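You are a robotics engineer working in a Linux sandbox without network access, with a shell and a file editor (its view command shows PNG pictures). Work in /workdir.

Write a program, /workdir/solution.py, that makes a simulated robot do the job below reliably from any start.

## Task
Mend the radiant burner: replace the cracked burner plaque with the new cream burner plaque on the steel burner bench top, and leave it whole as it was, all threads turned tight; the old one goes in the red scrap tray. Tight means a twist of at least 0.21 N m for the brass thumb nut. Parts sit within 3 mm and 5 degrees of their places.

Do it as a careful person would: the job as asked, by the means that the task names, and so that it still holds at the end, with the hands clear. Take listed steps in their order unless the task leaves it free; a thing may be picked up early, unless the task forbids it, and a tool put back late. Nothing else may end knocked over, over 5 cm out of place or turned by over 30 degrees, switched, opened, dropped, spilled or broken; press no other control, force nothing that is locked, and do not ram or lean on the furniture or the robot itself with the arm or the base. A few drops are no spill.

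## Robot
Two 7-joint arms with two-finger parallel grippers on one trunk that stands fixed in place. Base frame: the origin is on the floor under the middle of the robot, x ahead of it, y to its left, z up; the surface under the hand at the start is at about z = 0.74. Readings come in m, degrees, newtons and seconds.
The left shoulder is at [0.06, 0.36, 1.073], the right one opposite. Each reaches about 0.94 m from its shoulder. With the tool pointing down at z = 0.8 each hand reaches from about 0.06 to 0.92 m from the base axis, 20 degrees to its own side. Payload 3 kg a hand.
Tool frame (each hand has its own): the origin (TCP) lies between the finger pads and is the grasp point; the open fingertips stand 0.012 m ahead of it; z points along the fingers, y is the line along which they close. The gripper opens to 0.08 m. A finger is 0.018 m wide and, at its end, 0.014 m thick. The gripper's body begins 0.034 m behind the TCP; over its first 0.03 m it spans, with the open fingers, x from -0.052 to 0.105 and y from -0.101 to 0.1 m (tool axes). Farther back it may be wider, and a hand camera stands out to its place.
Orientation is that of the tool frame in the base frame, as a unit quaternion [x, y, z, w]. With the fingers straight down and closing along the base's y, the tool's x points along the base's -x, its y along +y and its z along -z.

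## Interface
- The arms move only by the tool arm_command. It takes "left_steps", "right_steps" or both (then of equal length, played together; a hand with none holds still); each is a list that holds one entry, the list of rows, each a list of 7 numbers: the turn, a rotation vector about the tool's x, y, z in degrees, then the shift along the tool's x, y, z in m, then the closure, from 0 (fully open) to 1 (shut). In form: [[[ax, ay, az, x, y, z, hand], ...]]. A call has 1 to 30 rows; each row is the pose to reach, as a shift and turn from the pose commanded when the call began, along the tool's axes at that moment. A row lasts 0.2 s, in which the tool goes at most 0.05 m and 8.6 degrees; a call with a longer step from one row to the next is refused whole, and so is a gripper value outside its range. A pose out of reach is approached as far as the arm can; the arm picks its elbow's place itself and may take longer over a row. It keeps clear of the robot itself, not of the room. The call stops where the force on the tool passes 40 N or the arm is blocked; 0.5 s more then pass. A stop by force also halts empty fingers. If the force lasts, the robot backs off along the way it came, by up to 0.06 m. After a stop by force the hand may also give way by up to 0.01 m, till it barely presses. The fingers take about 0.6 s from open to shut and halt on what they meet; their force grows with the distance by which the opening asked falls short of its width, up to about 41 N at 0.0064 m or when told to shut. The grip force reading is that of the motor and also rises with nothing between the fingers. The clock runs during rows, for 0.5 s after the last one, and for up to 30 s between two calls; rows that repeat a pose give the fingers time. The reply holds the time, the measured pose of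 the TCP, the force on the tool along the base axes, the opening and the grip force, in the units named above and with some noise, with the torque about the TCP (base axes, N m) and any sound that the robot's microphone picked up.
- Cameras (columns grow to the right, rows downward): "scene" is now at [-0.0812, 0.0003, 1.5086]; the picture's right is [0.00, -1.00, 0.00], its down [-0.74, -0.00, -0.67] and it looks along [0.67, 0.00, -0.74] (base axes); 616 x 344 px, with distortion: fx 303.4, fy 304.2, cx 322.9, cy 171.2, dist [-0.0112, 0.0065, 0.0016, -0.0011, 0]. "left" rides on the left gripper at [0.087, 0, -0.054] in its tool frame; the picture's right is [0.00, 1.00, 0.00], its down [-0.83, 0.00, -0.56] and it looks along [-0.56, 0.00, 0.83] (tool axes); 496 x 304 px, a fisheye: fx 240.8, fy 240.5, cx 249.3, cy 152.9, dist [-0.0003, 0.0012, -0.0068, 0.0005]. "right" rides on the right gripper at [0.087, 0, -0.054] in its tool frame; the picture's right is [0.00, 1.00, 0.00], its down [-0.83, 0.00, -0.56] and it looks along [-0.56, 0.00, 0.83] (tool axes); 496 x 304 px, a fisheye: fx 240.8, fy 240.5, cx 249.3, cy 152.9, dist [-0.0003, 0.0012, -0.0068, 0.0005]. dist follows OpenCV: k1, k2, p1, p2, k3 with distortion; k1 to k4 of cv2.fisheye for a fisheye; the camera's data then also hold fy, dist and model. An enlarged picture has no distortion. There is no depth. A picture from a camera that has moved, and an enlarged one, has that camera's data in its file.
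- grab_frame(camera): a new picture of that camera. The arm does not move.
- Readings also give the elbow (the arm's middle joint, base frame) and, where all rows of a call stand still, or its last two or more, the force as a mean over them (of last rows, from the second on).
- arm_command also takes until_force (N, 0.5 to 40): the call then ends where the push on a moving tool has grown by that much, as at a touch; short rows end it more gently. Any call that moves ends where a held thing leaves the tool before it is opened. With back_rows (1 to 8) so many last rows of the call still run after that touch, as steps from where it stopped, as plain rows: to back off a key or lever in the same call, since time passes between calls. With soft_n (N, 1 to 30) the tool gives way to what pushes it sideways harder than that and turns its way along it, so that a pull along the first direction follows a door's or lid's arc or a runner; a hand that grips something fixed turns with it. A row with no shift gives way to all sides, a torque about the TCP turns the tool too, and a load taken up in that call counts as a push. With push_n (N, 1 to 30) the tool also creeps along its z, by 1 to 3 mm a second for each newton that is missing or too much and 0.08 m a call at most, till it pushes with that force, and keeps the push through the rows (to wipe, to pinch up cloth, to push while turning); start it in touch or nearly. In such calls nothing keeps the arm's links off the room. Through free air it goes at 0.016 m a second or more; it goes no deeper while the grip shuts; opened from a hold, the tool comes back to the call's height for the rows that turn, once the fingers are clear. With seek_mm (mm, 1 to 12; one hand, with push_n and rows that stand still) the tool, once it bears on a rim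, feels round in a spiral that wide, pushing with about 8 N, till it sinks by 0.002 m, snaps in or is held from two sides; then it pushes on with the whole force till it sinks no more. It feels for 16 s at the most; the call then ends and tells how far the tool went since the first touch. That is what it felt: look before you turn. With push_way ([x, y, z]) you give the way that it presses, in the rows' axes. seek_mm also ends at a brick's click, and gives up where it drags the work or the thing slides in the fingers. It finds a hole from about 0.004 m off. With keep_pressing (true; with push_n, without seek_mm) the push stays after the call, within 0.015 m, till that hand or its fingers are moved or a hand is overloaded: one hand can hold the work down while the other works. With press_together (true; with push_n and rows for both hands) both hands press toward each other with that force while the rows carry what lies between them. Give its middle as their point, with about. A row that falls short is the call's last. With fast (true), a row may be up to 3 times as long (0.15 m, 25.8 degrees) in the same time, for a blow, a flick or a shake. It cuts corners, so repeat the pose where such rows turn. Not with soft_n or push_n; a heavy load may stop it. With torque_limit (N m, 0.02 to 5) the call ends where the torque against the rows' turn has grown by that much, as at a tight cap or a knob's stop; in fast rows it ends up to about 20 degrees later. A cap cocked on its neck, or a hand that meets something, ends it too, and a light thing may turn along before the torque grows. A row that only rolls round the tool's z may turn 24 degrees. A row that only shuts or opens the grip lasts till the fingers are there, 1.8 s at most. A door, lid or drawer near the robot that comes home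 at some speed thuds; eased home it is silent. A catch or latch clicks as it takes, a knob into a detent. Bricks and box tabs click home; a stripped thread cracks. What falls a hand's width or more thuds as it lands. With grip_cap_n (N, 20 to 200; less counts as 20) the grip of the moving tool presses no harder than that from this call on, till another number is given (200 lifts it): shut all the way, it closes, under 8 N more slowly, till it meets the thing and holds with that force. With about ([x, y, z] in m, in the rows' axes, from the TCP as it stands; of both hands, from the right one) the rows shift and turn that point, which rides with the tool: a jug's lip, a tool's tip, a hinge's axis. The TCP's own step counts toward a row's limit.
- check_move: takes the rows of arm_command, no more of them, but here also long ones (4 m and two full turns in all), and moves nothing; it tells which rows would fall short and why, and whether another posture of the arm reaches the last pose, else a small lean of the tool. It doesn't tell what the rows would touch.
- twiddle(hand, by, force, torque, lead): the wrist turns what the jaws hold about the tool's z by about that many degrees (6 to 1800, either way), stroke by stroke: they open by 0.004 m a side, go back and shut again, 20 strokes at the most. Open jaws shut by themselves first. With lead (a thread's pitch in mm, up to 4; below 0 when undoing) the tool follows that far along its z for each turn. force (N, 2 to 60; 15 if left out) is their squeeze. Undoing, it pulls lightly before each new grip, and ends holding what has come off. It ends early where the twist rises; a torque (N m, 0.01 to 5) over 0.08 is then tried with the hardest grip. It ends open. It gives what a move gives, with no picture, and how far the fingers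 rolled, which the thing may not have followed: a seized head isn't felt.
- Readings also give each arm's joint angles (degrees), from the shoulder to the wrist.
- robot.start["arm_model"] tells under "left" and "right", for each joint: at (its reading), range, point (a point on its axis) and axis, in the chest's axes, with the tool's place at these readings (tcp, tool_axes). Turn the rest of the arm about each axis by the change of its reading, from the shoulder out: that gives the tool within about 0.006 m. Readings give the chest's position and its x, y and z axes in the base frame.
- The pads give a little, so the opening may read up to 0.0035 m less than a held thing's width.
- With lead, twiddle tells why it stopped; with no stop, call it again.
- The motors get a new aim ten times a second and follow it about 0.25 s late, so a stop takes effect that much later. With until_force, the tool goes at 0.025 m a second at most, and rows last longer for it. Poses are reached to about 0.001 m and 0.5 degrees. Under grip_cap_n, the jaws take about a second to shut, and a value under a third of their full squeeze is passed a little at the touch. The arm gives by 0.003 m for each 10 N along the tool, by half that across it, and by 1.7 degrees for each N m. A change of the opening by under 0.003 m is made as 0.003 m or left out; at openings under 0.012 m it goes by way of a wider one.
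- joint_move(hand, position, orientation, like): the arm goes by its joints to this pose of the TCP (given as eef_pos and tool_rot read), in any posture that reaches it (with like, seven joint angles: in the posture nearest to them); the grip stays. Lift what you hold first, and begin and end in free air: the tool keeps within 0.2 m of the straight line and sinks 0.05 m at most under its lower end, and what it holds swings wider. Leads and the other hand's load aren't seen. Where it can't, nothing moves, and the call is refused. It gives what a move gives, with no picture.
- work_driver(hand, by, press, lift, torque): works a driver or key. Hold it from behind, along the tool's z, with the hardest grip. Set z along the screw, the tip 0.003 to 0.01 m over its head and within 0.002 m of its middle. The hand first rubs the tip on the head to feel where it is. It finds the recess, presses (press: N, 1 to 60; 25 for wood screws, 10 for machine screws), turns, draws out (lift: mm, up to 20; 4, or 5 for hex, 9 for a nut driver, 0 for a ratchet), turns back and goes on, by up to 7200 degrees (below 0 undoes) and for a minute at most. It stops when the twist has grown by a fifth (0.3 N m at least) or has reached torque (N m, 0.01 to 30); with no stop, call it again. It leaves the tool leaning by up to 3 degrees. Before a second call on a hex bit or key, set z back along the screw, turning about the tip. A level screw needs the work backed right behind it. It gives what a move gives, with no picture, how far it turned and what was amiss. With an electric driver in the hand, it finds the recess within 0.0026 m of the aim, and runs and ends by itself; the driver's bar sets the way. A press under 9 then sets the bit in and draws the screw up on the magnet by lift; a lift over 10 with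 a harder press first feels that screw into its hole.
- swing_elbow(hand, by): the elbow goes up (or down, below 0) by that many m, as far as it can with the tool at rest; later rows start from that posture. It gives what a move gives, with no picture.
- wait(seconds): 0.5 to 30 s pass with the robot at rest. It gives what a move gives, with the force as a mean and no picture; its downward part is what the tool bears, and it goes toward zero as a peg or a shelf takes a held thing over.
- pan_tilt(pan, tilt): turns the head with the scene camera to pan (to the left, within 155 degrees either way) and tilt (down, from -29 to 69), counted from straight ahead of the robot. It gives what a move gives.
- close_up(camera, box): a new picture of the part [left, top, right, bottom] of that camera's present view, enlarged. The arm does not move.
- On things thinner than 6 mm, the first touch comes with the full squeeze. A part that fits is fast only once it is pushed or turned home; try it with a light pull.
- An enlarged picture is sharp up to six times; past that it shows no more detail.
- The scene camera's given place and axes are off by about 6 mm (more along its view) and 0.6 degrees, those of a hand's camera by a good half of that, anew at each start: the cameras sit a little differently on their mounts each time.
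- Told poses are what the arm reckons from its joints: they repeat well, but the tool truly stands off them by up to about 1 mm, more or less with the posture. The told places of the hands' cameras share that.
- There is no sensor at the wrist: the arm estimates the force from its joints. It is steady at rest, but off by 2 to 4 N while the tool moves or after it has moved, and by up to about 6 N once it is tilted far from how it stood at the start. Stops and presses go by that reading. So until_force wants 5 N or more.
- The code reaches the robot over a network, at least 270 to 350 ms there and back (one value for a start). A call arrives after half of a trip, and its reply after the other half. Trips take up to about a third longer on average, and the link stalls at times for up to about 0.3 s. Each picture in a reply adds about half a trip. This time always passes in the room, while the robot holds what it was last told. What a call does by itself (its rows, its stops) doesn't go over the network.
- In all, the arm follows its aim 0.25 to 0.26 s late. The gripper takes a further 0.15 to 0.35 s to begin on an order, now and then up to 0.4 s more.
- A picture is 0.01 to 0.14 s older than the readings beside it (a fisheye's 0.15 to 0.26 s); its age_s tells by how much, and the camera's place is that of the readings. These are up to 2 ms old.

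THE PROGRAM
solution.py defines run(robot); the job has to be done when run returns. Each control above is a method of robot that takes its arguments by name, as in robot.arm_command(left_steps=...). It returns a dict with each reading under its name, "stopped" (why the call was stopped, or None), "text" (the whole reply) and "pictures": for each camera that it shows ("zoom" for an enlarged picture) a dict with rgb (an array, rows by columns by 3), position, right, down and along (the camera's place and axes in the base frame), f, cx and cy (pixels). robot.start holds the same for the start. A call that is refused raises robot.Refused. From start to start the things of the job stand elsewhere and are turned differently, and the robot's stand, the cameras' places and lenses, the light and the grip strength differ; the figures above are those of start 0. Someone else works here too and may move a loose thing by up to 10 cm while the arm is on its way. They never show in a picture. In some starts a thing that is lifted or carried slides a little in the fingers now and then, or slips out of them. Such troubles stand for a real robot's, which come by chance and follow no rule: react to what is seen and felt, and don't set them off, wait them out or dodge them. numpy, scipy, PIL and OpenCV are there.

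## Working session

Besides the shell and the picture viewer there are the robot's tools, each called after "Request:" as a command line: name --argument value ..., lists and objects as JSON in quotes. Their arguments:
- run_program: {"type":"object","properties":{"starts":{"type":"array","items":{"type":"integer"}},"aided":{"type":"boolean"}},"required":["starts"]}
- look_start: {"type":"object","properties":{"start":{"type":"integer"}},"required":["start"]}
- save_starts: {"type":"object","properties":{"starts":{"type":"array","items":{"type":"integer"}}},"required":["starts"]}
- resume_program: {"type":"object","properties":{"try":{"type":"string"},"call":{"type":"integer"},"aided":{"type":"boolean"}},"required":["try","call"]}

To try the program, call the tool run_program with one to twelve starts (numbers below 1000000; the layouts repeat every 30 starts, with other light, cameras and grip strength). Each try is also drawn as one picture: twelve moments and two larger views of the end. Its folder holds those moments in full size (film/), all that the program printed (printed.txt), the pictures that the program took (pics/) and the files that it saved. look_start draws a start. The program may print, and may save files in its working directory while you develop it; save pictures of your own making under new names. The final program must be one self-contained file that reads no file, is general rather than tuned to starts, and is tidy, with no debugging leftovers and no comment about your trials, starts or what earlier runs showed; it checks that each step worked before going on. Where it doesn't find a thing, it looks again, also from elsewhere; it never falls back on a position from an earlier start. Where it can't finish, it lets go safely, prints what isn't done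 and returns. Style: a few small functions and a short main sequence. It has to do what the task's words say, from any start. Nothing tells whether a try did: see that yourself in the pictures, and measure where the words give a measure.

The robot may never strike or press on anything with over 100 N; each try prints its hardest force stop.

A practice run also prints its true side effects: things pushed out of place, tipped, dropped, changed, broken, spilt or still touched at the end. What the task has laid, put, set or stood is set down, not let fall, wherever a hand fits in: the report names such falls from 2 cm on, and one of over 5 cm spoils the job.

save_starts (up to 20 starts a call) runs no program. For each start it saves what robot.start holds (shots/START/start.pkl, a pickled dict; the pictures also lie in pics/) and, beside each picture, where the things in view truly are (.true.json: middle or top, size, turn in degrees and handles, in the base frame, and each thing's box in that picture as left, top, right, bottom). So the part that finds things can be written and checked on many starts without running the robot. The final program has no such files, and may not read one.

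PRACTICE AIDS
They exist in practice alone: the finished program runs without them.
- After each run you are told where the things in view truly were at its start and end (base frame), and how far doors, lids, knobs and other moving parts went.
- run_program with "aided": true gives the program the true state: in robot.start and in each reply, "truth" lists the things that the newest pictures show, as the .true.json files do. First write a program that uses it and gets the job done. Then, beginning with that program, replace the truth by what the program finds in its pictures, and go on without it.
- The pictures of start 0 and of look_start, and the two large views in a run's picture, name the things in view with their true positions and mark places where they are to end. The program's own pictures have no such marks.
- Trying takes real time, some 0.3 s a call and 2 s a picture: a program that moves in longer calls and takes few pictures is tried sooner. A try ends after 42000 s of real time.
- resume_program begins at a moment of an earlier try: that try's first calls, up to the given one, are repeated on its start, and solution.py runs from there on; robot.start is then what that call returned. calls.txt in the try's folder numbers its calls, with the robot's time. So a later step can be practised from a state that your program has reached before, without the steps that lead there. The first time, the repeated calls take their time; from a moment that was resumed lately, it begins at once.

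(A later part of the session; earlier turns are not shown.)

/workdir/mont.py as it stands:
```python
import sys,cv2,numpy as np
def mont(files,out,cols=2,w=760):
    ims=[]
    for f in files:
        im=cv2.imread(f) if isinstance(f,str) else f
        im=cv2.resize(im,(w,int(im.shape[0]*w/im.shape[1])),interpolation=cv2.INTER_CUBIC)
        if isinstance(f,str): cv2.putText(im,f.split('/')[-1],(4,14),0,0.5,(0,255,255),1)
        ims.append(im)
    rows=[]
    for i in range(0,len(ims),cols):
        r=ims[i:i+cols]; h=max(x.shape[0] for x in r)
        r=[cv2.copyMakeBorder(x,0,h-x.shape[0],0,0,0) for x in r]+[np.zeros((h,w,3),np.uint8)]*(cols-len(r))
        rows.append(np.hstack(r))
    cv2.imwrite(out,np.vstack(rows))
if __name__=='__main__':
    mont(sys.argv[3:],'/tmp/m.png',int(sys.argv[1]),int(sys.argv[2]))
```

```bash
cd /workdir; grep -v -E "elbow|joint|torque|rot:" runs/007_start1/printed.txt; ls runs/007_start1/pics/*.png
```

```text
>> [ 0.625  -0.0223  0.8486] 1.0 {}
     clock: 189.8
     right_eef_pos: [0.6242, -0.0222, 0.8491]
     right_contact_force: [1.2, -0.5, -0.3]
     right_width: 0.0274
     right_finger_force: 38.6
>> [ 0.625  -0.0223  0.8486] 1.0 {}
     clock: 191.7
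     right_eef_pos: [0.6253, -0.0224, 0.8492]
     right_contact_force: [0.1, -1.5, -1.1]
     right_width: 0.0274
     right_finger_force: 38.1
>> [ 0.53 -0.1   0.84] 1.0 {}
     clock: 193.8
     right_eef_pos: [0.5348, 0.0612, 0.839]
     right_contact_force: [-1.2, -0.9, -1.6]
     right_width: 0.0274
     right_finger_force: 38.8
>> [ 0.53  -0.1    0.765] 1.0 {}
     clock: 195.1
     right_eef_pos: [0.5358, 0.0616, 0.79]
     right_contact_force: [0.9, -2.0, -2.1]
     right_width: 0.0274
     right_finger_force: 38.3
     stops so far: 1, the hardest at 48 N
     stopped in row 2 (right hand): the force on the tool passed its limit at 48 N (the readings are from after the stop); the commanded pose is now the measured one
>> [ 0.53 -0.1   0.75] 1.0 {'until_force': 5}
     clock: 196.9
     right_eef_pos: [0.5364, 0.0612, 0.7767]
     right_contact_force: [0.3, -1.8, -2.1]
     right_width: 0.0274
     right_finger_force: 38.8
     stops so far: 1, the hardest at 48 N
     stopped in row 1 (right hand): the force on the tool changed by as much as was asked; the commanded pose now lies on the row's line, as far along as the tool got
     T brass thumb nut [0.625, 0.302, 0.811] -90.0 0
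     T brass thumb nut [0.536, 0.061, 0.77] 8.0 1
>> [0.5364 0.0612 0.7767] 0.4 {}
     clock: 198.3
     right_eef_pos: [0.5361, 0.0611, 0.7772]
     right_contact_force: [1.5, -4.1, -1.1]
     right_mean force: [0.77, -3.42, -0.93]
     right_width: 0.0483
     right_finger_force: 0.0
     stops so far: 1, the hardest at 48 N
>> [ 0.53 -0.1   0.84] 0.4 {}
     clock: 200.1
     right_eef_pos: [0.5307, -0.0988, 0.8407]
     right_contact_force: [0.2, -0.7, -0.3]
     right_width: 0.0483
     right_finger_force: 0.0
     stops so far: 1, the hardest at 48 N
     T brass thumb nut [0.625, 0.302, 0.811] -90.0 0
     T brass thumb nut [0.537, 0.061, 0.749] 8.0 0
>> [ 0.55  -0.022  0.85 ] 0.4 {}
     clock: 201.8
     right_eef_pos: [0.5332, -0.0908, 0.8418]
     right_contact_force: [0.7, -1.5, -0.8]
     right_width: 0.0483
     right_finger_force: 0.1
     stops so far: 1, the hardest at 48 N
>> [ 0.66  -0.022  0.86 ] 0.4 {}
     clock: 203.3
     right_eef_pos: [0.5331, -0.0908, 0.8419]
     right_contact_force: [0.7, -0.9, -0.7]
     right_width: 0.0483
     right_finger_force: 0.0
     stops so far: 1, the hardest at 48 N
>> [ 0.5  -0.25  0.95] 0.4 {}
     clock: 206.1
     right_eef_pos: [0.265, 0.0002, 0.9177]
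     right_contact_force: [1.3, -2.7, -1.7]
     right_width: 0.0483
     right_finger_force: 0.1
     stops so far: 1, the hardest at 48 N
>> [0.625 0.302 0.86 ] 0.4 {}
     clock: 208.5
     left_eef_pos: [0.6251, 0.3019, 0.8598]
     left_contact_force: [-1.3, -0.1, -0.6]
     left_width: 0.0479
     left_finger_force: 0.2
     stops so far: 1, the hardest at 48 N
>> [0.625 0.302 0.817] 0.4 {}
     clock: 209.8
     left_eef_pos: [0.6252, 0.3023, 0.8172]
     left_contact_force: [-0.4, 0.4, -0.7]
     left_width: 0.0479
     left_finger_force: 0.1
     stops so far: 1, the hardest at 48 N
>> twiddle {'by': -1800, 'force': 30, 'lead': -1.0}
     clock: 277.2
     left_eef_pos: [0.6247, 0.3016, 0.8189]
     left_contact_force: [-1.4, 0.4, -1.1]
     left_mean force: [-1.33, 0.35, -1.16]
     left_width: 0.0423
     left_finger_force: 0.1
     stops so far: 1, the hardest at 48 N
     fingers rolled: -850.0
     strokes: 6
     T brass thumb nut [0.625, 0.302, 0.813] 41.0 0
     T brass thumb nut [0.537, 0.061, 0.749] 8.0 0
>> twiddle {'by': -1800, 'force': 30, 'lead': -1.0}
     clock: 352.8
     left_eef_pos: [0.6247, 0.3012, 0.8215]
     left_contact_force: [-0.8, 0.4, -0.3]
     left_mean force: [-0.89, 0.34, -0.36]
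     left_width: 0.0423
     left_finger_force: 0.1
     stops so far: 1, the hardest at 48 N
     fingers rolled: -900.0
     strokes: 6
     T brass thumb nut [0.625, 0.302, 0.816] -140.0 0
     T brass thumb nut [0.537, 0.061, 0.749] 8.0 0
>> twiddle {'by': -1800, 'force': 30, 'lead': -1.0}
     clock: 417.1
     left_eef_pos: [0.6248, 0.3012, 0.8233]
     left_contact_force: [-1.0, -0.4, -1.6]
     left_mean force: [-1.5, -0.3, -1.57]
     left_width: 0.0423
     left_finger_force: 0.1
     stops so far: 1, the hardest at 48 N
     fingers rolled: -720.0
     strokes: 5
     T brass thumb nut [0.624, 0.302, 0.817] -141.0 0
     T brass thumb nut [0.537, 0.061, 0.749] 8.0 0
>> twiddle {'by': -1800, 'force': 30, 'lead': -1.0}
     clock: 491.4
     left_eef_pos: [0.6237, 0.3022, 0.8241]
     left_contact_force: [-0.3, 1.4, 0.6]
     left_mean force: [-0.37, 1.35, 0.61]
     left_width: 0.0428
     left_finger_force: 0.0
     stops so far: 1, the hardest at 48 N
     fingers rolled: -321.0
     strokes: 7
     T brass thumb nut [0.624, 0.303, 0.817] -49.0 0
     T brass thumb nut [0.537, 0.061, 0.749] 8.0 0
>> twiddle {'by': -1800, 'force': 30, 'lead': -1.0}
     clock: 532.9
     left_eef_pos: [0.6234, 0.302, 0.8279]
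     left_contact_force: [-1.5, 0.6, -2.2]
     left_width: 0.0269
     left_finger_force: 26.4
     stops so far: 1, the hardest at 48 N
     fingers rolled: -432.0
     strokes: 6
     stopped: it has come off its thread and is still held
     T brass thumb nut [0.624, 0.303, 0.821] 114.0 1
     T brass thumb nut [0.537, 0.061, 0.749] 8.0 0
>> [0.6234 0.302  0.8479] 1.0 {}
     clock: 534.3
     left_eef_pos: [0.6235, 0.3017, 0.8483]
     left_contact_force: [-1.9, 0.2, -2.0]
     left_width: 0.0267
     left_finger_force: 38.1
     stops so far: 1, the hardest at 48 N
>> [0.6234 0.302  0.8479] 1.0 {}
     clock: 538.3
     left_eef_pos: [0.6235, 0.3019, 0.8483]
     left_contact_force: [-1.4, 1.4, -1.7]
     left_width: 0.0267
     left_finger_force: 38.1
     stops so far: 1, the hardest at 48 N
>> [0.53 0.35 0.84] 1.0 {}
     clock: 539.8
     left_eef_pos: [0.5297, 0.3502, 0.8405]
     left_contact_force: [-0.9, 1.6, -0.7]
     left_width: 0.0267
     left_finger_force: 38.6
     stops so far: 1, the hardest at 48 N
>> [0.53  0.35  0.765] 1.0 {}
     clock: 541.0
     left_eef_pos: [0.5308, 0.3497, 0.7658]
     left_contact_force: [-0.7, 0.8, -0.5]
     left_width: 0.0267
     left_finger_force: 38.5
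     stops so far: 1, the hardest at 48 N
>> [0.53 0.35 0.75] 1.0 {'until_force': 5}
     clock: 542.5
     left_eef_pos: [0.5297, 0.3505, 0.7555]
     left_contact_force: [-0.8, 2.1, -1.0]
     left_width: 0.0265
     left_finger_force: 37.9
     stops so far: 1, the hardest at 48 N
     stopped in row 1 (left hand): the force on the tool changed by as much as was asked; the commanded pose now lies on the row's line, as far along as the tool got
>> [0.5297 0.3505 0.7555] 0.4 {}
     clock: 544.0
     left_eef_pos: [0.5298, 0.3504, 0.7554]
     left_contact_force: [-0.7, 1.9, -1.5]
     left_mean force: [-0.74, 1.87, -1.39]
     left_width: 0.0476
     left_finger_force: 0.1
     stops so far: 1, the hardest at 48 N
>> [0.53 0.35 0.87] 0.4 {}
     clock: 545.4
     left_eef_pos: [0.5309, 0.35, 0.8699]
     left_contact_force: [-1.0, 0.8, -1.7]
     left_width: 0.0476
     left_finger_force: 0.0
     stops so far: 1, the hardest at 48 N
>> [0.625 0.14  0.87 ] 0.4 {}
     clock: 548.7
     left_eef_pos: [0.6259, 0.1391, 0.8688]
     left_contact_force: [-1.4, 1.2, -1.4]
     left_width: 0.0476
     left_finger_force: 0.2
     stops so far: 1, the hardest at 48 N
>> [0.625 0.14  0.824] 0.4 {}
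     clock: 550.3
     left_eef_pos: [0.6264, 0.1397, 0.8231]
     left_contact_force: [-1.1, 0.8, 0.1]
     left_width: 0.0476
     left_finger_force: 0.2
     stops so far: 1, the hardest at 48 N
>> [0.625 0.14  0.824] 1 {}
     clock: 552.3
     left_eef_pos: [0.6257, 0.1397, 0.8228]
     left_contact_force: [-4.0, 0.5, -0.4]
     left_mean force: [-3.23, 0.7, -0.17]
     left_width: 0.0121
     left_finger_force: 39.5
     stops so far: 1, the hardest at 48 N
     T plaque clamp frame [0.626, 0.141, 0.814] -90.0 0
>> [0.625 0.14  0.86 ] 1 {}
     clock: 555.3
     left_eef_pos: [0.6263, 0.1391, 0.8588]
     left_contact_force: [-1.3, 0.9, -3.7]
     left_width: 0.0121
     left_finger_force: 39.2
     stops so far: 1, the hardest at 48 N
     T plaque clamp frame [0.627, 0.14, 0.85] -90.0 0
>> [0.625 0.4   0.87 ] 1 {}
     clock: 558.8
     left_eef_pos: [0.6261, 0.3988, 0.8699]
     left_contact_force: [-1.2, 0.4, -3.0]
     left_width: 0.0121
     left_finger_force: 39.4
     stops so far: 1, the hardest at 48 N
     T plaque clamp frame [0.626, 0.4, 0.861] -90.0 0
>> [0.66 0.02 0.89] 0.4 {}
     clock: 561.7
     right_eef_pos: [0.5433, -0.0713, 0.8769]
     right_contact_force: [0.9, -1.7, -1.7]
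     right_width: 0.0483
     right_finger_force: 0.0
     stops so far: 1, the hardest at 48 N
>> [0.625 0.046 0.86 ] 0 {}
     clock: 563.7
     right_eef_pos: [0.5429, -0.071, 0.8771]
     right_contact_force: [0.8, -1.3, -1.5]
     right_width: 0.0801
     right_finger_force: 0.0
     stops so far: 1, the hardest at 48 N
runs/007_start1/pics/019_zoom.png
runs/007_start1/pics/026_right.png
runs/007_start1/pics/028_zoom.png
runs/007_start1/pics/030_zoom.png
runs/007_start1/pics/053_left.png
runs/007_start1/pics/056_left.png
runs/007_start1/pics/058_left.png
runs/007_start1/pics/060_left.png
runs/007_start1/pics/063_zoom.png
runs/007_start1/pics/065_zoom.png
```

```bash
cd /workdir; P=runs/007_start1/pics; python3 mont.py 2 700 $P/053_left.png $P/056_left.png $P/058_left.png $P/060_left.png $P/019_zoom.png $P/065_zoom.png; grep -A12 ">> twiddle" runs/007_start1/printed.txt | grep -E "angles|rot"; cat runs/007_start1/calls.txt | tr '\n' ';'
```

```text
     left_tool_rot: [0.911, -0.413, -0.001, 0.006]
     left_joint angles: [34.8, 30.8, -28.0, 121.8, 26.9, 33.5, 118.6]
     left_tool_rot: [0.912, -0.41, 0.005, 0.001]
     left_joint angles: [35.0, 30.2, -28.0, 122.5, 26.5, 32.6, 119.3]
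     left_tool_rot: [0.912, -0.409, 0.004, 0.001]
     left_joint angles: [43.3, 32.9, -36.3, 121.7, 34.1, 35.3, 114.5]
     left_tool_rot: [0.879, 0.476, 0.002, 0.001]
     left_joint angles: [-11.4, 27.3, 16.5, 123.3, -14.6, 31.0, -107.2]
     left_tool_rot: [0.892, -0.452, 0.004, -0.003]
     left_joint angles: [40.7, 30.9, -33.7, 122.6, 30.2, 34.2, 111.6]
1 1.5 s arm_command;2 3.3 s arm_command;3 4.5 s arm_command;4 4.8 s close_up;5 30.9 s twiddle;6 31.2 s grab_frame;7 65.7 s twiddle;8 66.0 s grab_frame;9 129.0 s twiddle;10 188.4 s twiddle;11 189.8 s arm_command;12 191.7 s arm_command;13 192.0 s close_up;14 193.8 s arm_command;15 195.1 s arm_command;16 196.9 s arm_command;17 198.3 s arm_command;18 200.1 s arm_command;19 200.4 s grab_frame;20 201.8 s arm_command;21 202.1 s close_up;22 203.3 s arm_command;23 203.5 s close_up;24 206.1 s arm_command;25 208.5 s arm_command;26 209.8 s arm_command;27 277.2 s twiddle;28 352.8 s twiddle;29 417.1 s twiddle;30 491.4 s twiddle;31 532.9 s twiddle;32 534.3 s arm_command;33 538.3 s arm_command;34 539.8 s arm_command;35 541.0 s arm_command;36 542.5 s arm_command;37 544.0 s arm_command;38 545.4 s arm_command;39 548.7 s arm_command;40 549.0 s grab_frame;41 550.3 s arm_command;42 552.3 s arm_command;43 552.6 s grab_frame;44 555.3 s arm_command;45 555.6 s grab_frame;46 558.8 s arm_command;47 559.2 s grab_frame;48 561.7 s arm_command;49 562.0 s close_up;50 563.7 s arm_command;51 564.0 s close_up;
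```

View /tmp/m.png

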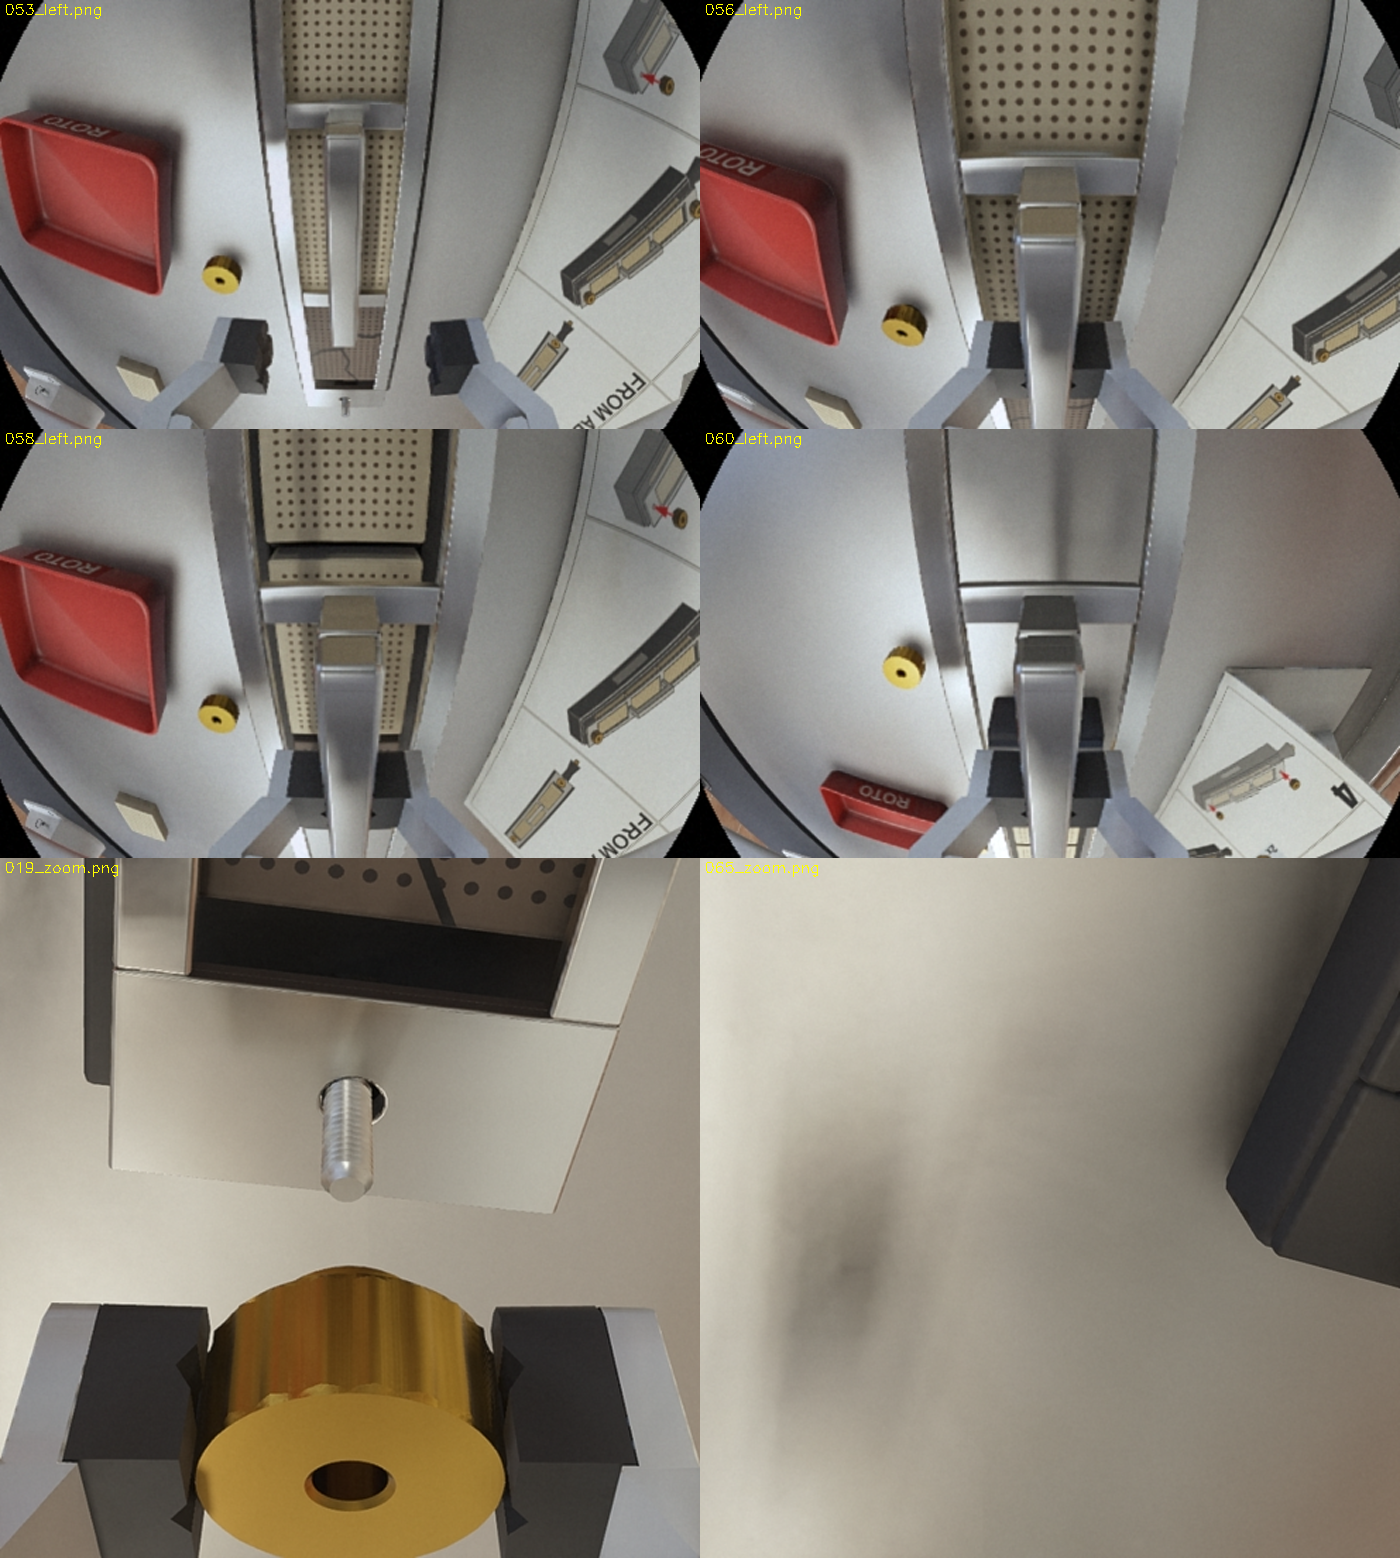

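View /workdir/runs/007_start1/film.png

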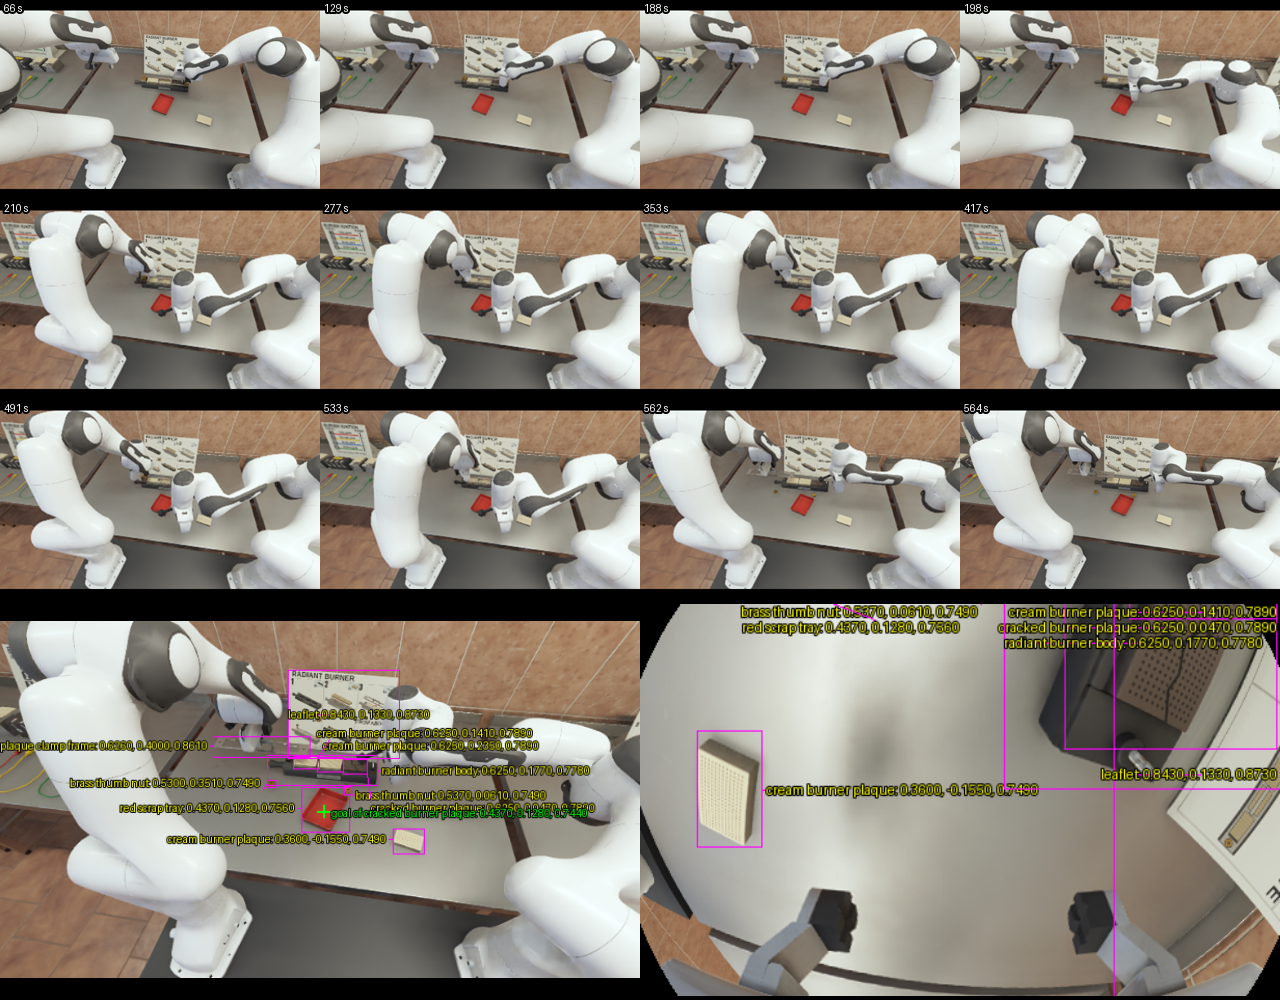

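```bash
cd /workdir; cat > base.py <<'E'
import numpy as np, cv2
from scipy.spatial.transform import Rotation as Rot

DOWN = Rot.from_quat([0, 1, 0, 0])
def attitude(yaw, lean=(0, 0)):
    return Rot.from_rotvec([lean[0], lean[1], 0], degrees=True) * Rot.from_euler('z', yaw, degrees=True) * DOWN

class Hand:
    def __init__(s, robot, side):
        s.r, s.side = robot, side
        s.yaw = 0.0
        s.read(robot.start)
        j7 = robot.start[side + '_joint angles'][6]
        guess = 30 - j7 if side == 'right' else j7 - 15
        s.yaw = guess + (s.yaw - guess + 180) % 360 - 180
        s.g = 1.0 if robot.start[side + '_finger_force'] > 5 else 1 - s.width / 0.08
    def read(s, r):
        s.last = r
        s.p = np.array(r[s.side + '_eef_pos']); s.R = Rot.from_quat(r[s.side + '_tool_rot'])
        s.width = r[s.side + '_width']
        z = s.R.apply([0, 0, 1]); ax = np.cross([0, 0, -1], z)
        s.lean = np.degrees(np.arcsin(np.linalg.norm(ax))) * ax[:2] / (np.linalg.norm(ax) + 1e-12)
        x = (Rot.from_rotvec([*s.lean, 0], degrees=True).inv() * s.R).apply([-1, 0, 0])
        s.yaw += (np.degrees(np.arctan2(x[1], x[0])) - s.yaw + 180) % 360 - 180
    def send(s, rows, tag='', **kw):
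        r = s.r.arm_command(**{s.side + '_steps': [[list(map(float, q)) for q in rows]]}, **kw)
        s.read(r); s.show(tag + ' ' + str(kw or ''))
        return r
    def go(s, p=None, yaw=None, lean=(0, 0), g=None, step=0.04, hold=0, **kw):
        p = s.p if p is None else np.array(p, float); yaw = s.yaw if yaw is None else yaw
        lean = np.array(lean, float)
        s.g = s.g if g is None else g
        while True:
            n = max(1, int(np.ceil(max(np.linalg.norm(p - s.p) / step, (abs(yaw - s.yaw) + np.linalg.norm(lean - s.lean)) / 8))))
            rows = []
            for k in range(1, min(n, 20) + 1):
                t = k / n
                R = attitude(s.yaw + t * (yaw - s.yaw), s.lean + t * (lean - s.lean))
                rows.append([*(s.R.inv() * R).as_rotvec(degrees=True), *s.R.inv().apply(t * (p - s.p)), s.g])
            r = s.send(rows + [rows[-1]] * hold, 'go %s %.0f' % (np.round(p, 4), yaw), **kw)
            if n <= 20 or r['stopped']: return r
    def at(s, p, yaw=None, lean=(0, 0), **kw):
        yaw = s.yaw if yaw is None else yaw
        s.go(p, yaw, lean, **kw)
        for _ in range(3):
            if np.linalg.norm(s.p - p) < 0.0004 and abs(s.yaw - yaw) < 0.3 and np.linalg.norm(s.lean - lean) < 0.3: break
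            s.go(p, yaw, lean)
    def grip(s, g, **kw):
        s.g = g
        return s.send([[0, 0, 0, 0, 0, 0, g]] * 2, 'grip', **kw)
    def show(s, tag=''):
        r = s.last; k = s.side
        print('%6.1f %s %s -> %s yaw %.1f lean %s w %.4f ff %.0f F %s Tz %.2f J %s' % (r['clock'], k[0], tag, s.p, s.yaw, np.round(s.lean, 1), s.width, r[k + '_finger_force'], r[k + '_contact_force'], r[k + '_wrist_torque'][2], [round(a) for a in r[k + '_joint angles']]))
        for l in r['text'].split('\n'):
            if not l.startswith(('chest', 'head', 'left_', 'right_', 'clock', 'left joints', 'right joints', 'stops so')): print('        |', l)
    def tw(s, **kw):
        s.read(s.r.twiddle(hand=s.side, **kw)); s.show('twiddle ' + str(kw)); s.g = 1 - s.width / 0.08
        return s.last

def tr(r, *keys):
    print('        T', '; '.join('%s %s %s %s' % (t['name'].split()[-1], t.get('centre'), t.get('yaw'), t.get('tilt')) for t in r.get('truth', []) if any(k in t['name'] for k in keys)))
E
cat > ex.py <<'E'
def stroke(H, sign, span=168, step=24, lead=0.001, **kw):
    """sign +1 tightens (tool z points down)"""
    n = int(round(span / step))
    rise = sign * lead * span / 360
    rows = [[0, 0, 0, 0, 0, 0, 1]]
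    rows += [[0, 0, sign * span * k / n, 0, 0, rise * k / n, 1] for k in range(1, n + 1)]
    rows += [[0, 0, sign * span, 0, 0, rise, 1], [0, 0, sign * span, 0, 0, rise, 0.52]]
    rows += [[0, 0, sign * span * k / n, 0, 0, rise, 0.52] for k in range(n - 1, -1, -1)]
    H.g = 0.52
    return H.send(rows, 'stroke', **kw)

def run(robot):
    R = Hand(robot, 'right'); L = Hand(robot, 'left')
    L.go([0.40, 0.45, 1.0])
    R.at([0.625, -0.022, 0.86], -45, g=0.4)
    R.at([0.625, -0.022, 0.817])
    for i in range(14):
        stroke(R, -1)
        if i % 3 == 0: tr(robot.grab_frame(camera='right'), 'nut', 'body')
    R.grip(1)
    tr(R.last, 'nut')
    R.go(R.p + [0, 0, 0.02], until_force=6, step=0.004)
    tr(robot.grab_frame(camera='right'), 'nut', 'body')
E
cat base.py ex.py > solution.py
```

```text
(no output)
```

Request:
run_program --starts '[1]' --aided true

```text
start 1: the program crashed; ended at 0 s after 1 calls; force stops 0; side effects: none; picture: runs/008_start1/film.png
truly, at the start (base frame, m): cream burner plaque middle [0.625, 0.234, 0.789], turned -90.0 degrees; cream burner plaque middle [0.625, 0.14, 0.789], turned -90.0 degrees; cream burner plaque middle [0.36, -0.155, 0.749], turned -104.0 degrees; plaque clamp frame middle [0.625, 0.14, 0.813], turned -90.0 degrees; brass thumb nut middle [0.625, 0.302, 0.811], turned -90.0 degrees; brass thumb nut middle [0.625, -0.022, 0.811], turned -90.0 degrees; cracked burner plaque middle [0.625, 0.046, 0.789], turned -90.0 degrees; red scrap tray top [0.443, 0.126, 0.744], turned 165.0 degrees; radiant burner body middle [0.625, 0.176, 0.778], turned -90.0 degrees; red scrap tray middle [0.443, 0.126, 0.756], turned 165.0 degrees; leaflet middle [0.843, 0.133, 0.873], turned -92.0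 degrees
truly, at the end (base frame, m): cream burner plaque middle [0.625, 0.234, 0.789], turned -90.0 degrees; cream burner plaque middle [0.625, 0.14, 0.789], turned -90.0 degrees; cream burner plaque middle [0.36, -0.155, 0.749], turned -104.0 degrees; plaque clamp frame middle [0.625, 0.14, 0.813], turned -90.0 degrees; brass thumb nut middle [0.625, 0.302, 0.811], turned -90.0 degrees; brass thumb nut middle [0.625, -0.022, 0.811], turned -90.0 degrees; cracked burner plaque middle [0.625, 0.046, 0.789], turned -90.0 degrees; red scrap tray top [0.443, 0.126, 0.744], turned 165.0 degrees; radiant burner body middle [0.625, 0.176, 0.778], turned -90.0 degrees; red scrap tray middle [0.443, 0.126, 0.756], turned 165.0 degrees; leaflet middle [0.843, 0.133, 0.873], turned -92.0 degrees
Traceback (most recent call last):
  File "solution.py", line 75, in run
    L.go([0.40, 0.45, 1.0])
    ~~~~^^^^^^^^^^^^^^^^^^^
  File "solution.py", line 40, in go
    r = s.send(rows + [rows[-1]] * hold, 'go %s %.0f' % (np.round(p, 4), yaw), **kw)
  File "solution.py", line 26, in send
    r = s.r.arm_command(**{s.side + '_steps': [[list(map(float, q)) for q in rows]]}, **kw)
Refused: -0.0012499999999999734 is not a number from 0 to 1
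```

```bash
cd /workdir; cat runs/008_start1/printed.txt | head -40
```

```text
Traceback (most recent call last):
  File "solution.py", line 75, in run
    L.go([0.40, 0.45, 1.0])
    ~~~~^^^^^^^^^^^^^^^^^^^
  File "solution.py", line 40, in go
    r = s.send(rows + [rows[-1]] * hold, 'go %s %.0f' % (np.round(p, 4), yaw), **kw)
  File "solution.py", line 26, in send
    r = s.r.arm_command(**{s.side + '_steps': [[list(map(float, q)) for q in rows]]}, **kw)
Refused: -0.0012499999999999734 is not a number from 0 to 1
```

```bash
cd /workdir; sed -i 's/else 1 - s.width \/ 0.08/else max(0, 1 - s.width \/ 0.08)/' base.py; cat base.py ex.py > solution.py
```

```text
(no output)
```

Request:
run_program --starts '[1]' --aided true

```text
start 1: the program ran to its end; ended at 86 s after 30 calls; force stops 0; side effects: rb nut1 is still touched; picture: runs/009_start1/film.png
truly, at the start (base frame, m): cream burner plaque middle [0.625, 0.234, 0.789], turned -90.0 degrees; cream burner plaque middle [0.625, 0.14, 0.789], turned -90.0 degrees; cream burner plaque middle [0.36, -0.155, 0.749], turned -104.0 degrees; plaque clamp frame middle [0.625, 0.14, 0.813], turned -90.0 degrees; brass thumb nut middle [0.625, 0.302, 0.811], turned -90.0 degrees; brass thumb nut middle [0.625, -0.022, 0.811], turned -90.0 degrees; cracked burner plaque middle [0.625, 0.046, 0.789], turned -90.0 degrees; red scrap tray top [0.443, 0.126, 0.744], turned 165.0 degrees; radiant burner body middle [0.625, 0.176, 0.778], turned -90.0 degrees; red scrap tray middle [0.443, 0.126, 0.756], turned 165.0 degrees; leaflet middle [0.843, 0.133, 0.873], turned -92.0 degrees
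truly, at the end (base frame, m): cream burner plaque middle [0.625, 0.234, 0.789], turned -90.0 degrees; cream burner plaque middle [0.625, 0.14, 0.789], turned -90.0 degrees; cream burner plaque middle [0.36, -0.155, 0.749], turned -104.0 degrees; plaque clamp frame middle [0.625, 0.14, 0.814], turned -90.0 degrees; brass thumb nut middle [0.625, 0.302, 0.811], turned -90.0 degrees; brass thumb nut middle [0.625, -0.022, 0.836], turned 110.0 degrees; cracked burner plaque middle [0.625, 0.046, 0.789], turned -90.0 degrees; red scrap tray top [0.443, 0.126, 0.744], turned 165.0 degrees; radiant burner body middle [0.625, 0.176, 0.778], turned -90.0 degrees; red scrap tray middle [0.443, 0.126, 0.756], turned 165.0 degrees; leaflet middle [0.843, 0.133, 0.873], turned -92.0 degrees
.9] Tz -0.03 J [31, 38, 0, 102, 0, 39, 77]
        T nut [0.625, 0.302, 0.811] -90.0 0; nut [0.624, -0.022, 0.813] -136.0 0; body [0.625, 0.176, 0.778] -90.0 0
  35.9 r stroke  -> [ 0.625  -0.0222  0.8189] yaw -45.4 lean [ 0.  -0.3] w 0.0382 ff 0 F [1.0, -0.6, -1.5] Tz 0.05 J [31, 38, 0, 102, 0, 39, 76]
  40.9 r stroke  -> [ 0.6251 -0.0224  0.8193] yaw -45.5 lean [-0.2 -0.1] w 0.0386 ff 0 F [-1.2, -0.9, -0.5] Tz 0.08 J [31, 38, 0, 102, 0, 40, 77]
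  45.8 r stroke  -> [ 0.625  -0.0224  0.8204] yaw -45.9 lean [ 0.1 -0.3] w 0.0381 ff 0 F [0.2, -2.0, 1.0] Tz -0.25 J [30, 38, 1, 102, -1, 39, 78]
        T nut [0.625, 0.302, 0.811] -90.0 0; nut [0.625, -0.022, 0.814] 9.0 0; body [0.625, 0.176, 0.778] -90.0 0
  51.3 r stroke  -> [ 0.6255 -0.0225  0.821 ] yaw -45.3 lean [-0.2 -0.4] w 0.0381 ff 0 F [0.9, -2.8, -0.4] Tz -0.13 J [30, 38, 1, 102, -1, 40, 77]
  56.3 r stroke  -> [ 0.6252 -0.0228  0.8213] yaw -45.7 lean [ 0.1 -0.2] w 0.0386 ff 0 F [1.4, 0.4, -0.9] Tz -0.10 J [30, 38, 1, 102, -1, 40, 77]
  61.3 r stroke  -> [ 0.6253 -0.0222  0.8214] yaw -45.5 lean [0. 0.] w 0.0382 ff 0 F [1.6, -0.6, -0.5] Tz -0.14 J [30, 38, 1, 102, -1, 40, 77]
        T nut [0.625, 0.302, 0.811] -90.0 0; nut [0.624, -0.022, 0.815] 155.0 0; body [0.625, 0.176, 0.778] -90.0 0
  66.9 r stroke  -> [ 0.6254 -0.0226  0.822 ] yaw -45.4 lean [-0.  -0.1] w 0.0388 ff 0 F [-0.3, -3.1, -0.7] Tz -0.01 J [31, 38, 0, 102, 0, 40, 76]
  71.9 r stroke  -> [ 0.6255 -0.0227  0.8225] yaw -45.8 lean [-0.2 -0.2] w 0.0379 ff 0 F [0.3, 0.5, -2.2] Tz -0.10 J [30, 38, 1, 102, -1, 40, 78]
  76.8 r stroke  -> [ 0.6257 -0.0233  0.823 ] yaw -45.5 lean [ 0.2 -0.3] w 0.0382 ff 0 F [1.5, -0.5, -1.9] Tz -0.19 J [30, 38, 1, 102, -1, 39, 77]
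        T nut [0.625, 0.302, 0.811] -90.0 0; nut [0.625, -0.022, 0.817] -59.0 0; body [0.625, 0.176, 0.778] -90.0 0
  82.1 r stroke  -> [ 0.6248 -0.0224  0.8238] yaw -45.5 lean [-0.2 -0.1] w 0.0386 ff 0 F [2.2, -1.3, -1.3] Tz -0.15 J [31, 38, 0, 102, -1, 40, 77]
  83.7 r grip  -> [ 0.625  -0.0227  0.824 ] yaw -45.2 lean [-0.  -0.1] w 0.0270 ff 39 F [2.3, -1.4, -1.2] Tz -0.15 J [30, 38, 0, 102, -1, 40, 76]
        T nut [0.625, 0.302, 0.811] -90.0 0; nut [0.625, -0.022, 0.817] 110.0 0
  85.7 r go [ 0.625  -0.0227  0.844 ] -45 {'until_force': 6} -> [ 0.6251 -0.0227  0.8428] yaw -45.2 lean [-0.  -0.1] w 0.0270 ff 38 F [2.8, -1.8, -0.8] Tz -0.22 J [30, 36, 0, 102, -1, 42, 76]
        T nut [0.625, 0.302, 0.811] -90.0 0; nut [0.625, -0.022, 0.836] 110.0 0; body [0.625, 0.176, 0.778] -90.0 0
```

```bash
cd /workdir; cat runs/009_start1/printed.txt | head -20
```

```text
   1.7 l go [0.4  0.45 1.  ] 0  -> [0.4001 0.4502 0.9993] yaw 0.0 lean [-0.1 -0.2] w 0.0801 ff 0 F [-0.9, 0.5, -2.2] Tz -0.13 J [-9, -30, -7, 159, -4, 50, -12]
   3.7 r go [ 0.625 -0.022  0.86 ] -45  -> [ 0.6255 -0.0224  0.8601] yaw -44.9 lean [-0.1  0. ] w 0.0479 ff 0 F [1.4, -4.1, -1.2] Tz 0.03 J [30, 34, 1, 102, -1, 44, 76]
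   4.8 r go [ 0.625 -0.022  0.86 ] -45  -> [ 0.6251 -0.0219  0.8596] yaw -44.9 lean [-0.1  0. ] w 0.0479 ff 0 F [2.3, -3.7, -2.5] Tz -0.07 J [30, 34, 1, 102, -1, 44, 76]
   5.8 r go [ 0.625 -0.022  0.86 ] -45  -> [ 0.6251 -0.0219  0.8597] yaw -44.9 lean [-0.1  0. ] w 0.0479 ff 0 F [2.2, -3.7, -2.4] Tz -0.06 J [30, 34, 1, 102, -1, 44, 76]
   7.0 r go [ 0.625 -0.022  0.817] -45  -> [ 0.6248 -0.0215  0.8177] yaw -44.9 lean [ 0.5 -0.2] w 0.0479 ff 0 F [-0.3, -0.9, -2.1] Tz -0.04 J [30, 39, 1, 102, -1, 39, 76]
   8.0 r go [ 0.625 -0.022  0.817] -45  -> [ 0.6248 -0.0224  0.8164] yaw -44.9 lean [-0.1  0.1] w 0.0479 ff 0 F [0.0, -1.0, -2.0] Tz -0.03 J [30, 39, 1, 102, -1, 40, 76]
   9.0 r go [ 0.625 -0.022  0.817] -45  -> [ 0.6248 -0.0213  0.8178] yaw -44.9 lean [-0.1  0.1] w 0.0479 ff 0 F [0.1, -1.5, -1.6] Tz -0.05 J [30, 39, 1, 102, -1, 40, 76]
  10.0 r go [ 0.625 -0.022  0.817] -45  -> [ 0.6248 -0.0225  0.8166] yaw -44.9 lean [ 0.  -0.3] w 0.0479 ff 0 F [0.7, -2.3, -0.5] Tz -0.10 J [30, 39, 1, 102, -1, 39, 76]
  15.2 r stroke  -> [ 0.6258 -0.0229  0.8169] yaw -45.6 lean [ 0.1 -0.3] w 0.0386 ff 0 F [1.2, -1.8, -1.3] Tz -0.05 J [30, 39, 0, 102, -1, 39, 77]
        T nut [0.625, 0.302, 0.811] -90.0 0; nut [0.625, -0.022, 0.811] 78.0 0; body [0.625, 0.176, 0.778] -90.0 0
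  20.5 r stroke  -> [ 0.6252 -0.023   0.8181] yaw -45.5 lean [ 0.1 -0.3] w 0.0382 ff 0 F [2.4, -1.5, -0.8] Tz -0.23 J [30, 38, 0, 102, 0, 39, 77]
  25.3 r stroke  -> [ 0.6253 -0.023   0.8182] yaw -45.6 lean [ 0.  -0.5] w 0.0379 ff 0 F [2.7, -1.5, -1.3] Tz 0.05 J [30, 38, 0, 102, -1, 39, 77]
  30.3 r stroke  -> [ 0.6256 -0.0231  0.8189] yaw -45.8 lean [ 0.  -0.5] w 0.0388 ff 0 F [1.3, -1.7, -1.9] Tz -0.03 J [31, 38, 0, 102, 0, 39, 77]
        T nut [0.625, 0.302, 0.811] -90.0 0; nut [0.624, -0.022, 0.813] -136.0 0; body [0.625, 0.176, 0.778] -90.0 0
  35.9 r stroke  -> [ 0.625  -0.0222  0.8189] yaw -45.4 lean [ 0.  -0.3] w 0.0382 ff 0 F [1.0, -0.6, -1.5] Tz 0.05 J [31, 38, 0, 102, 0, 39, 76]
  40.9 r stroke  -> [ 0.6251 -0.0224  0.8193] yaw -45.5 lean [-0.2 -0.1] w 0.0386 ff 0 F [-1.2, -0.9, -0.5] Tz 0.08 J [31, 38, 0, 102, 0, 40, 77]
  45.8 r stroke  -> [ 0.625  -0.0224  0.8204] yaw -45.9 lean [ 0.1 -0.3] w 0.0381 ff 0 F [0.2, -2.0, 1.0] Tz -0.25 J [30, 38, 1, 102, -1, 39, 78]
        T nut [0.625, 0.302, 0.811] -90.0 0; nut [0.625, -0.022, 0.814] 9.0 0; body [0.625, 0.176, 0.778] -90.0 0
  51.3 r stroke  -> [ 0.6255 -0.0225  0.821 ] yaw -45.3 lean [-0.2 -0.4] w 0.0381 ff 0 F [0.9, -2.8, -0.4] Tz -0.13 J [30, 38, 1, 102, -1, 40, 77]
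  56.3 r stroke  -> [ 0.6252 -0.0228  0.8213] yaw -45.7 lean [ 0.1 -0.2] w 0.0386 ff 0 F [1.4, 0.4, -0.9] Tz -0.10 J [30, 38, 1, 102, -1, 40, 77]
```

```bash
cd /workdir; python3 - <<'E'
s=open('ex.py').read()
s=s[:s.index('def run')]+'''def run(robot):
    R = Hand(robot, 'right'); L = Hand(robot, 'left')
    for d in [(0,0,0),(0,0,0),(0.0002,0,0),(0.0002,0,0),(-0.0002,0,0),(-0.0002,0,0),(0,0.0005,0),(0,0,0),(0,-0.0005,0),(0,0,0),(0,0.001,0),(0,-0.001,0)]:
        R.send([[0,0,0,*R.R.inv().apply(d),1]], str(d))
    R.go([0.625, -0.0224, 0.815], until_force=5, step=0.004)
    tr(robot.grab_frame(camera='right'), 'nut', 'body')
    R.go(yaw=123, step=0.004)
    for i in range(11):
        stroke(R, 1)
        tr(robot.grab_frame(camera='right'), 'nut', 'body')
'''
open('ex.py','w').write(s)
E
cat base.py ex.py > solution.py
```

```text
(no output)
```

Request:
resume_program --try "runs/009_start1" --call 30 --aided true

```text
start 1: the program ran to its end; ended at 166 s after 38 calls; force stops 0; side effects: none; picture: runs/010_start1/film.png
truly, at the start (base frame, m): cream burner plaque middle [0.625, 0.234, 0.789], turned -90.0 degrees; cream burner plaque middle [0.625, 0.14, 0.789], turned -90.0 degrees; cream burner plaque middle [0.36, -0.155, 0.749], turned -104.0 degrees; plaque clamp frame middle [0.625, 0.14, 0.813], turned -90.0 degrees; brass thumb nut middle [0.625, 0.302, 0.811], turned -90.0 degrees; brass thumb nut middle [0.625, -0.022, 0.811], turned -90.0 degrees; cracked burner plaque middle [0.625, 0.046, 0.789], turned -90.0 degrees; red scrap tray top [0.443, 0.126, 0.744], turned 165.0 degrees; radiant burner body middle [0.625, 0.176, 0.778], turned -90.0 degrees; red scrap tray middle [0.443, 0.126, 0.756], turned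 165.0 degrees; leaflet middle [0.843, 0.133, 0.873], turned -92.0 degrees
truly, at the end (base frame, m): cream burner plaque middle [0.625, 0.234, 0.789], turned -90.0 degrees; cream burner plaque middle [0.625, 0.14, 0.789], turned -90.0 degrees; cream burner plaque middle [0.36, -0.155, 0.749], turned -104.0 degrees; plaque clamp frame middle [0.625, 0.14, 0.814], turned -90.0 degrees; brass thumb nut middle [0.625, 0.302, 0.811], turned -90.0 degrees; brass thumb nut middle [0.625, -0.022, 0.812], turned 58.0 degrees; cracked burner plaque middle [0.625, 0.046, 0.789], turned -90.0 degrees; red scrap tray top [0.443, 0.126, 0.744], turned 165.0 degrees; radiant burner body middle [0.625, 0.176, 0.778], turned -90.0 degrees; red scrap tray middle [0.443, 0.126, 0.756], turned 165.0 degrees; leaflet middle [0.843, 0.133, 0.873], turned -92.0 degrees
, -31, 45, -74]
        T nut [0.625, 0.302, 0.811] -90.0 0; nut [0.625, -0.022, 0.816] 133.0 0; body [0.625, 0.176, 0.778] -90.0 0
 122.3 r stroke  -> [ 0.6254 -0.0224  0.8217] yaw 123.0 lean [ 0.5 -0.1] w 0.0388 ff 0 F [1.5, -0.5, -1.2] Tz -0.11 J [2, 44, 32, 101, -31, 44, -74]
        T nut [0.625, 0.302, 0.811] -90.0 0; nut [0.625, -0.022, 0.815] -34.0 0; body [0.625, 0.176, 0.778] -90.0 0
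 127.7 r stroke  -> [ 0.6256 -0.0226  0.8214] yaw 123.1 lean [0.2 0. ] w 0.0381 ff 0 F [1.6, -2.0, -0.2] Tz -0.21 J [2, 44, 32, 100, -31, 45, -73]
        T nut [0.625, 0.302, 0.811] -90.0 0; nut [0.625, -0.022, 0.815] 157.0 0; body [0.625, 0.176, 0.778] -90.0 0
 133.1 r stroke  -> [ 0.625  -0.0227  0.8207] yaw 123.3 lean [ 0.1 -0.1] w 0.0382 ff 0 F [0.6, -1.1, -1.6] Tz -0.09 J [2, 44, 32, 100, -31, 44, -74]
        T nut [0.625, 0.302, 0.811] -90.0 0; nut [0.625, -0.022, 0.814] -11.0 0; body [0.625, 0.176, 0.778] -90.0 0
 138.6 r stroke  -> [ 0.6253 -0.0216  0.8211] yaw 123.5 lean [0.3 0.1] w 0.0386 ff 0 F [-0.9, -0.4, -1.8] Tz -0.23 J [2, 44, 32, 100, -31, 44, -74]
        T nut [0.625, 0.302, 0.811] -90.0 0; nut [0.625, -0.022, 0.814] 180.0 0; body [0.625, 0.176, 0.778] -90.0 0
 143.6 r stroke  -> [ 0.6257 -0.0216  0.8203] yaw 123.5 lean [0. 0.] w 0.0382 ff 0 F [0.8, -1.3, -0.8] Tz -0.21 J [2, 44, 32, 100, -31, 45, -74]
        T nut [0.625, 0.302, 0.811] -90.0 0; nut [0.625, -0.022, 0.814] 11.0 0; body [0.625, 0.176, 0.778] -90.0 0
 149.1 r stroke  -> [ 0.6254 -0.0211  0.8196] yaw 123.6 lean [0. 0.] w 0.0379 ff 0 F [1.1, -0.8, -1.3] Tz -0.19 J [2, 44, 32, 100, -32, 45, -74]
        T nut [0.625, 0.302, 0.811] -90.0 0; nut [0.625, -0.022, 0.813] -157.0 0; body [0.625, 0.176, 0.778] -90.0 0
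 154.5 r stroke  -> [ 0.6252 -0.0213  0.8195] yaw 123.6 lean [ 0.1 -0.1] w 0.0388 ff 0 F [-0.4, -1.3, 0.5] Tz -0.28 J [2, 44, 32, 100, -31, 44, -74]
        T nut [0.625, 0.302, 0.811] -90.0 0; nut [0.626, -0.022, 0.813] 35.0 0; body [0.625, 0.176, 0.778] -90.0 0
 159.8 r stroke  -> [ 0.6251 -0.022   0.8184] yaw 123.4 lean [ 0.3 -0. ] w 0.0382 ff 0 F [0.5, -2.0, -2.1] Tz -0.01 J [2, 44, 32, 100, -32, 44, -74]
        T nut [0.625, 0.302, 0.811] -90.0 0; nut [0.626, -0.022, 0.812] -134.0 0; body [0.625, 0.176, 0.778] -90.0 0
 165.1 r stroke  -> [ 0.6253 -0.0218  0.8177] yaw 123.5 lean [0. 0.] w 0.0386 ff 0 F [1.1, -2.8, 0.6] Tz -0.12 J [3, 44, 32, 100, -32, 44, -74]
        T nut [0.625, 0.302, 0.811] -90.0 0; nut [0.625, -0.022, 0.812] 58.0 0; body [0.625, 0.176, 0.778] -90.0 0
```

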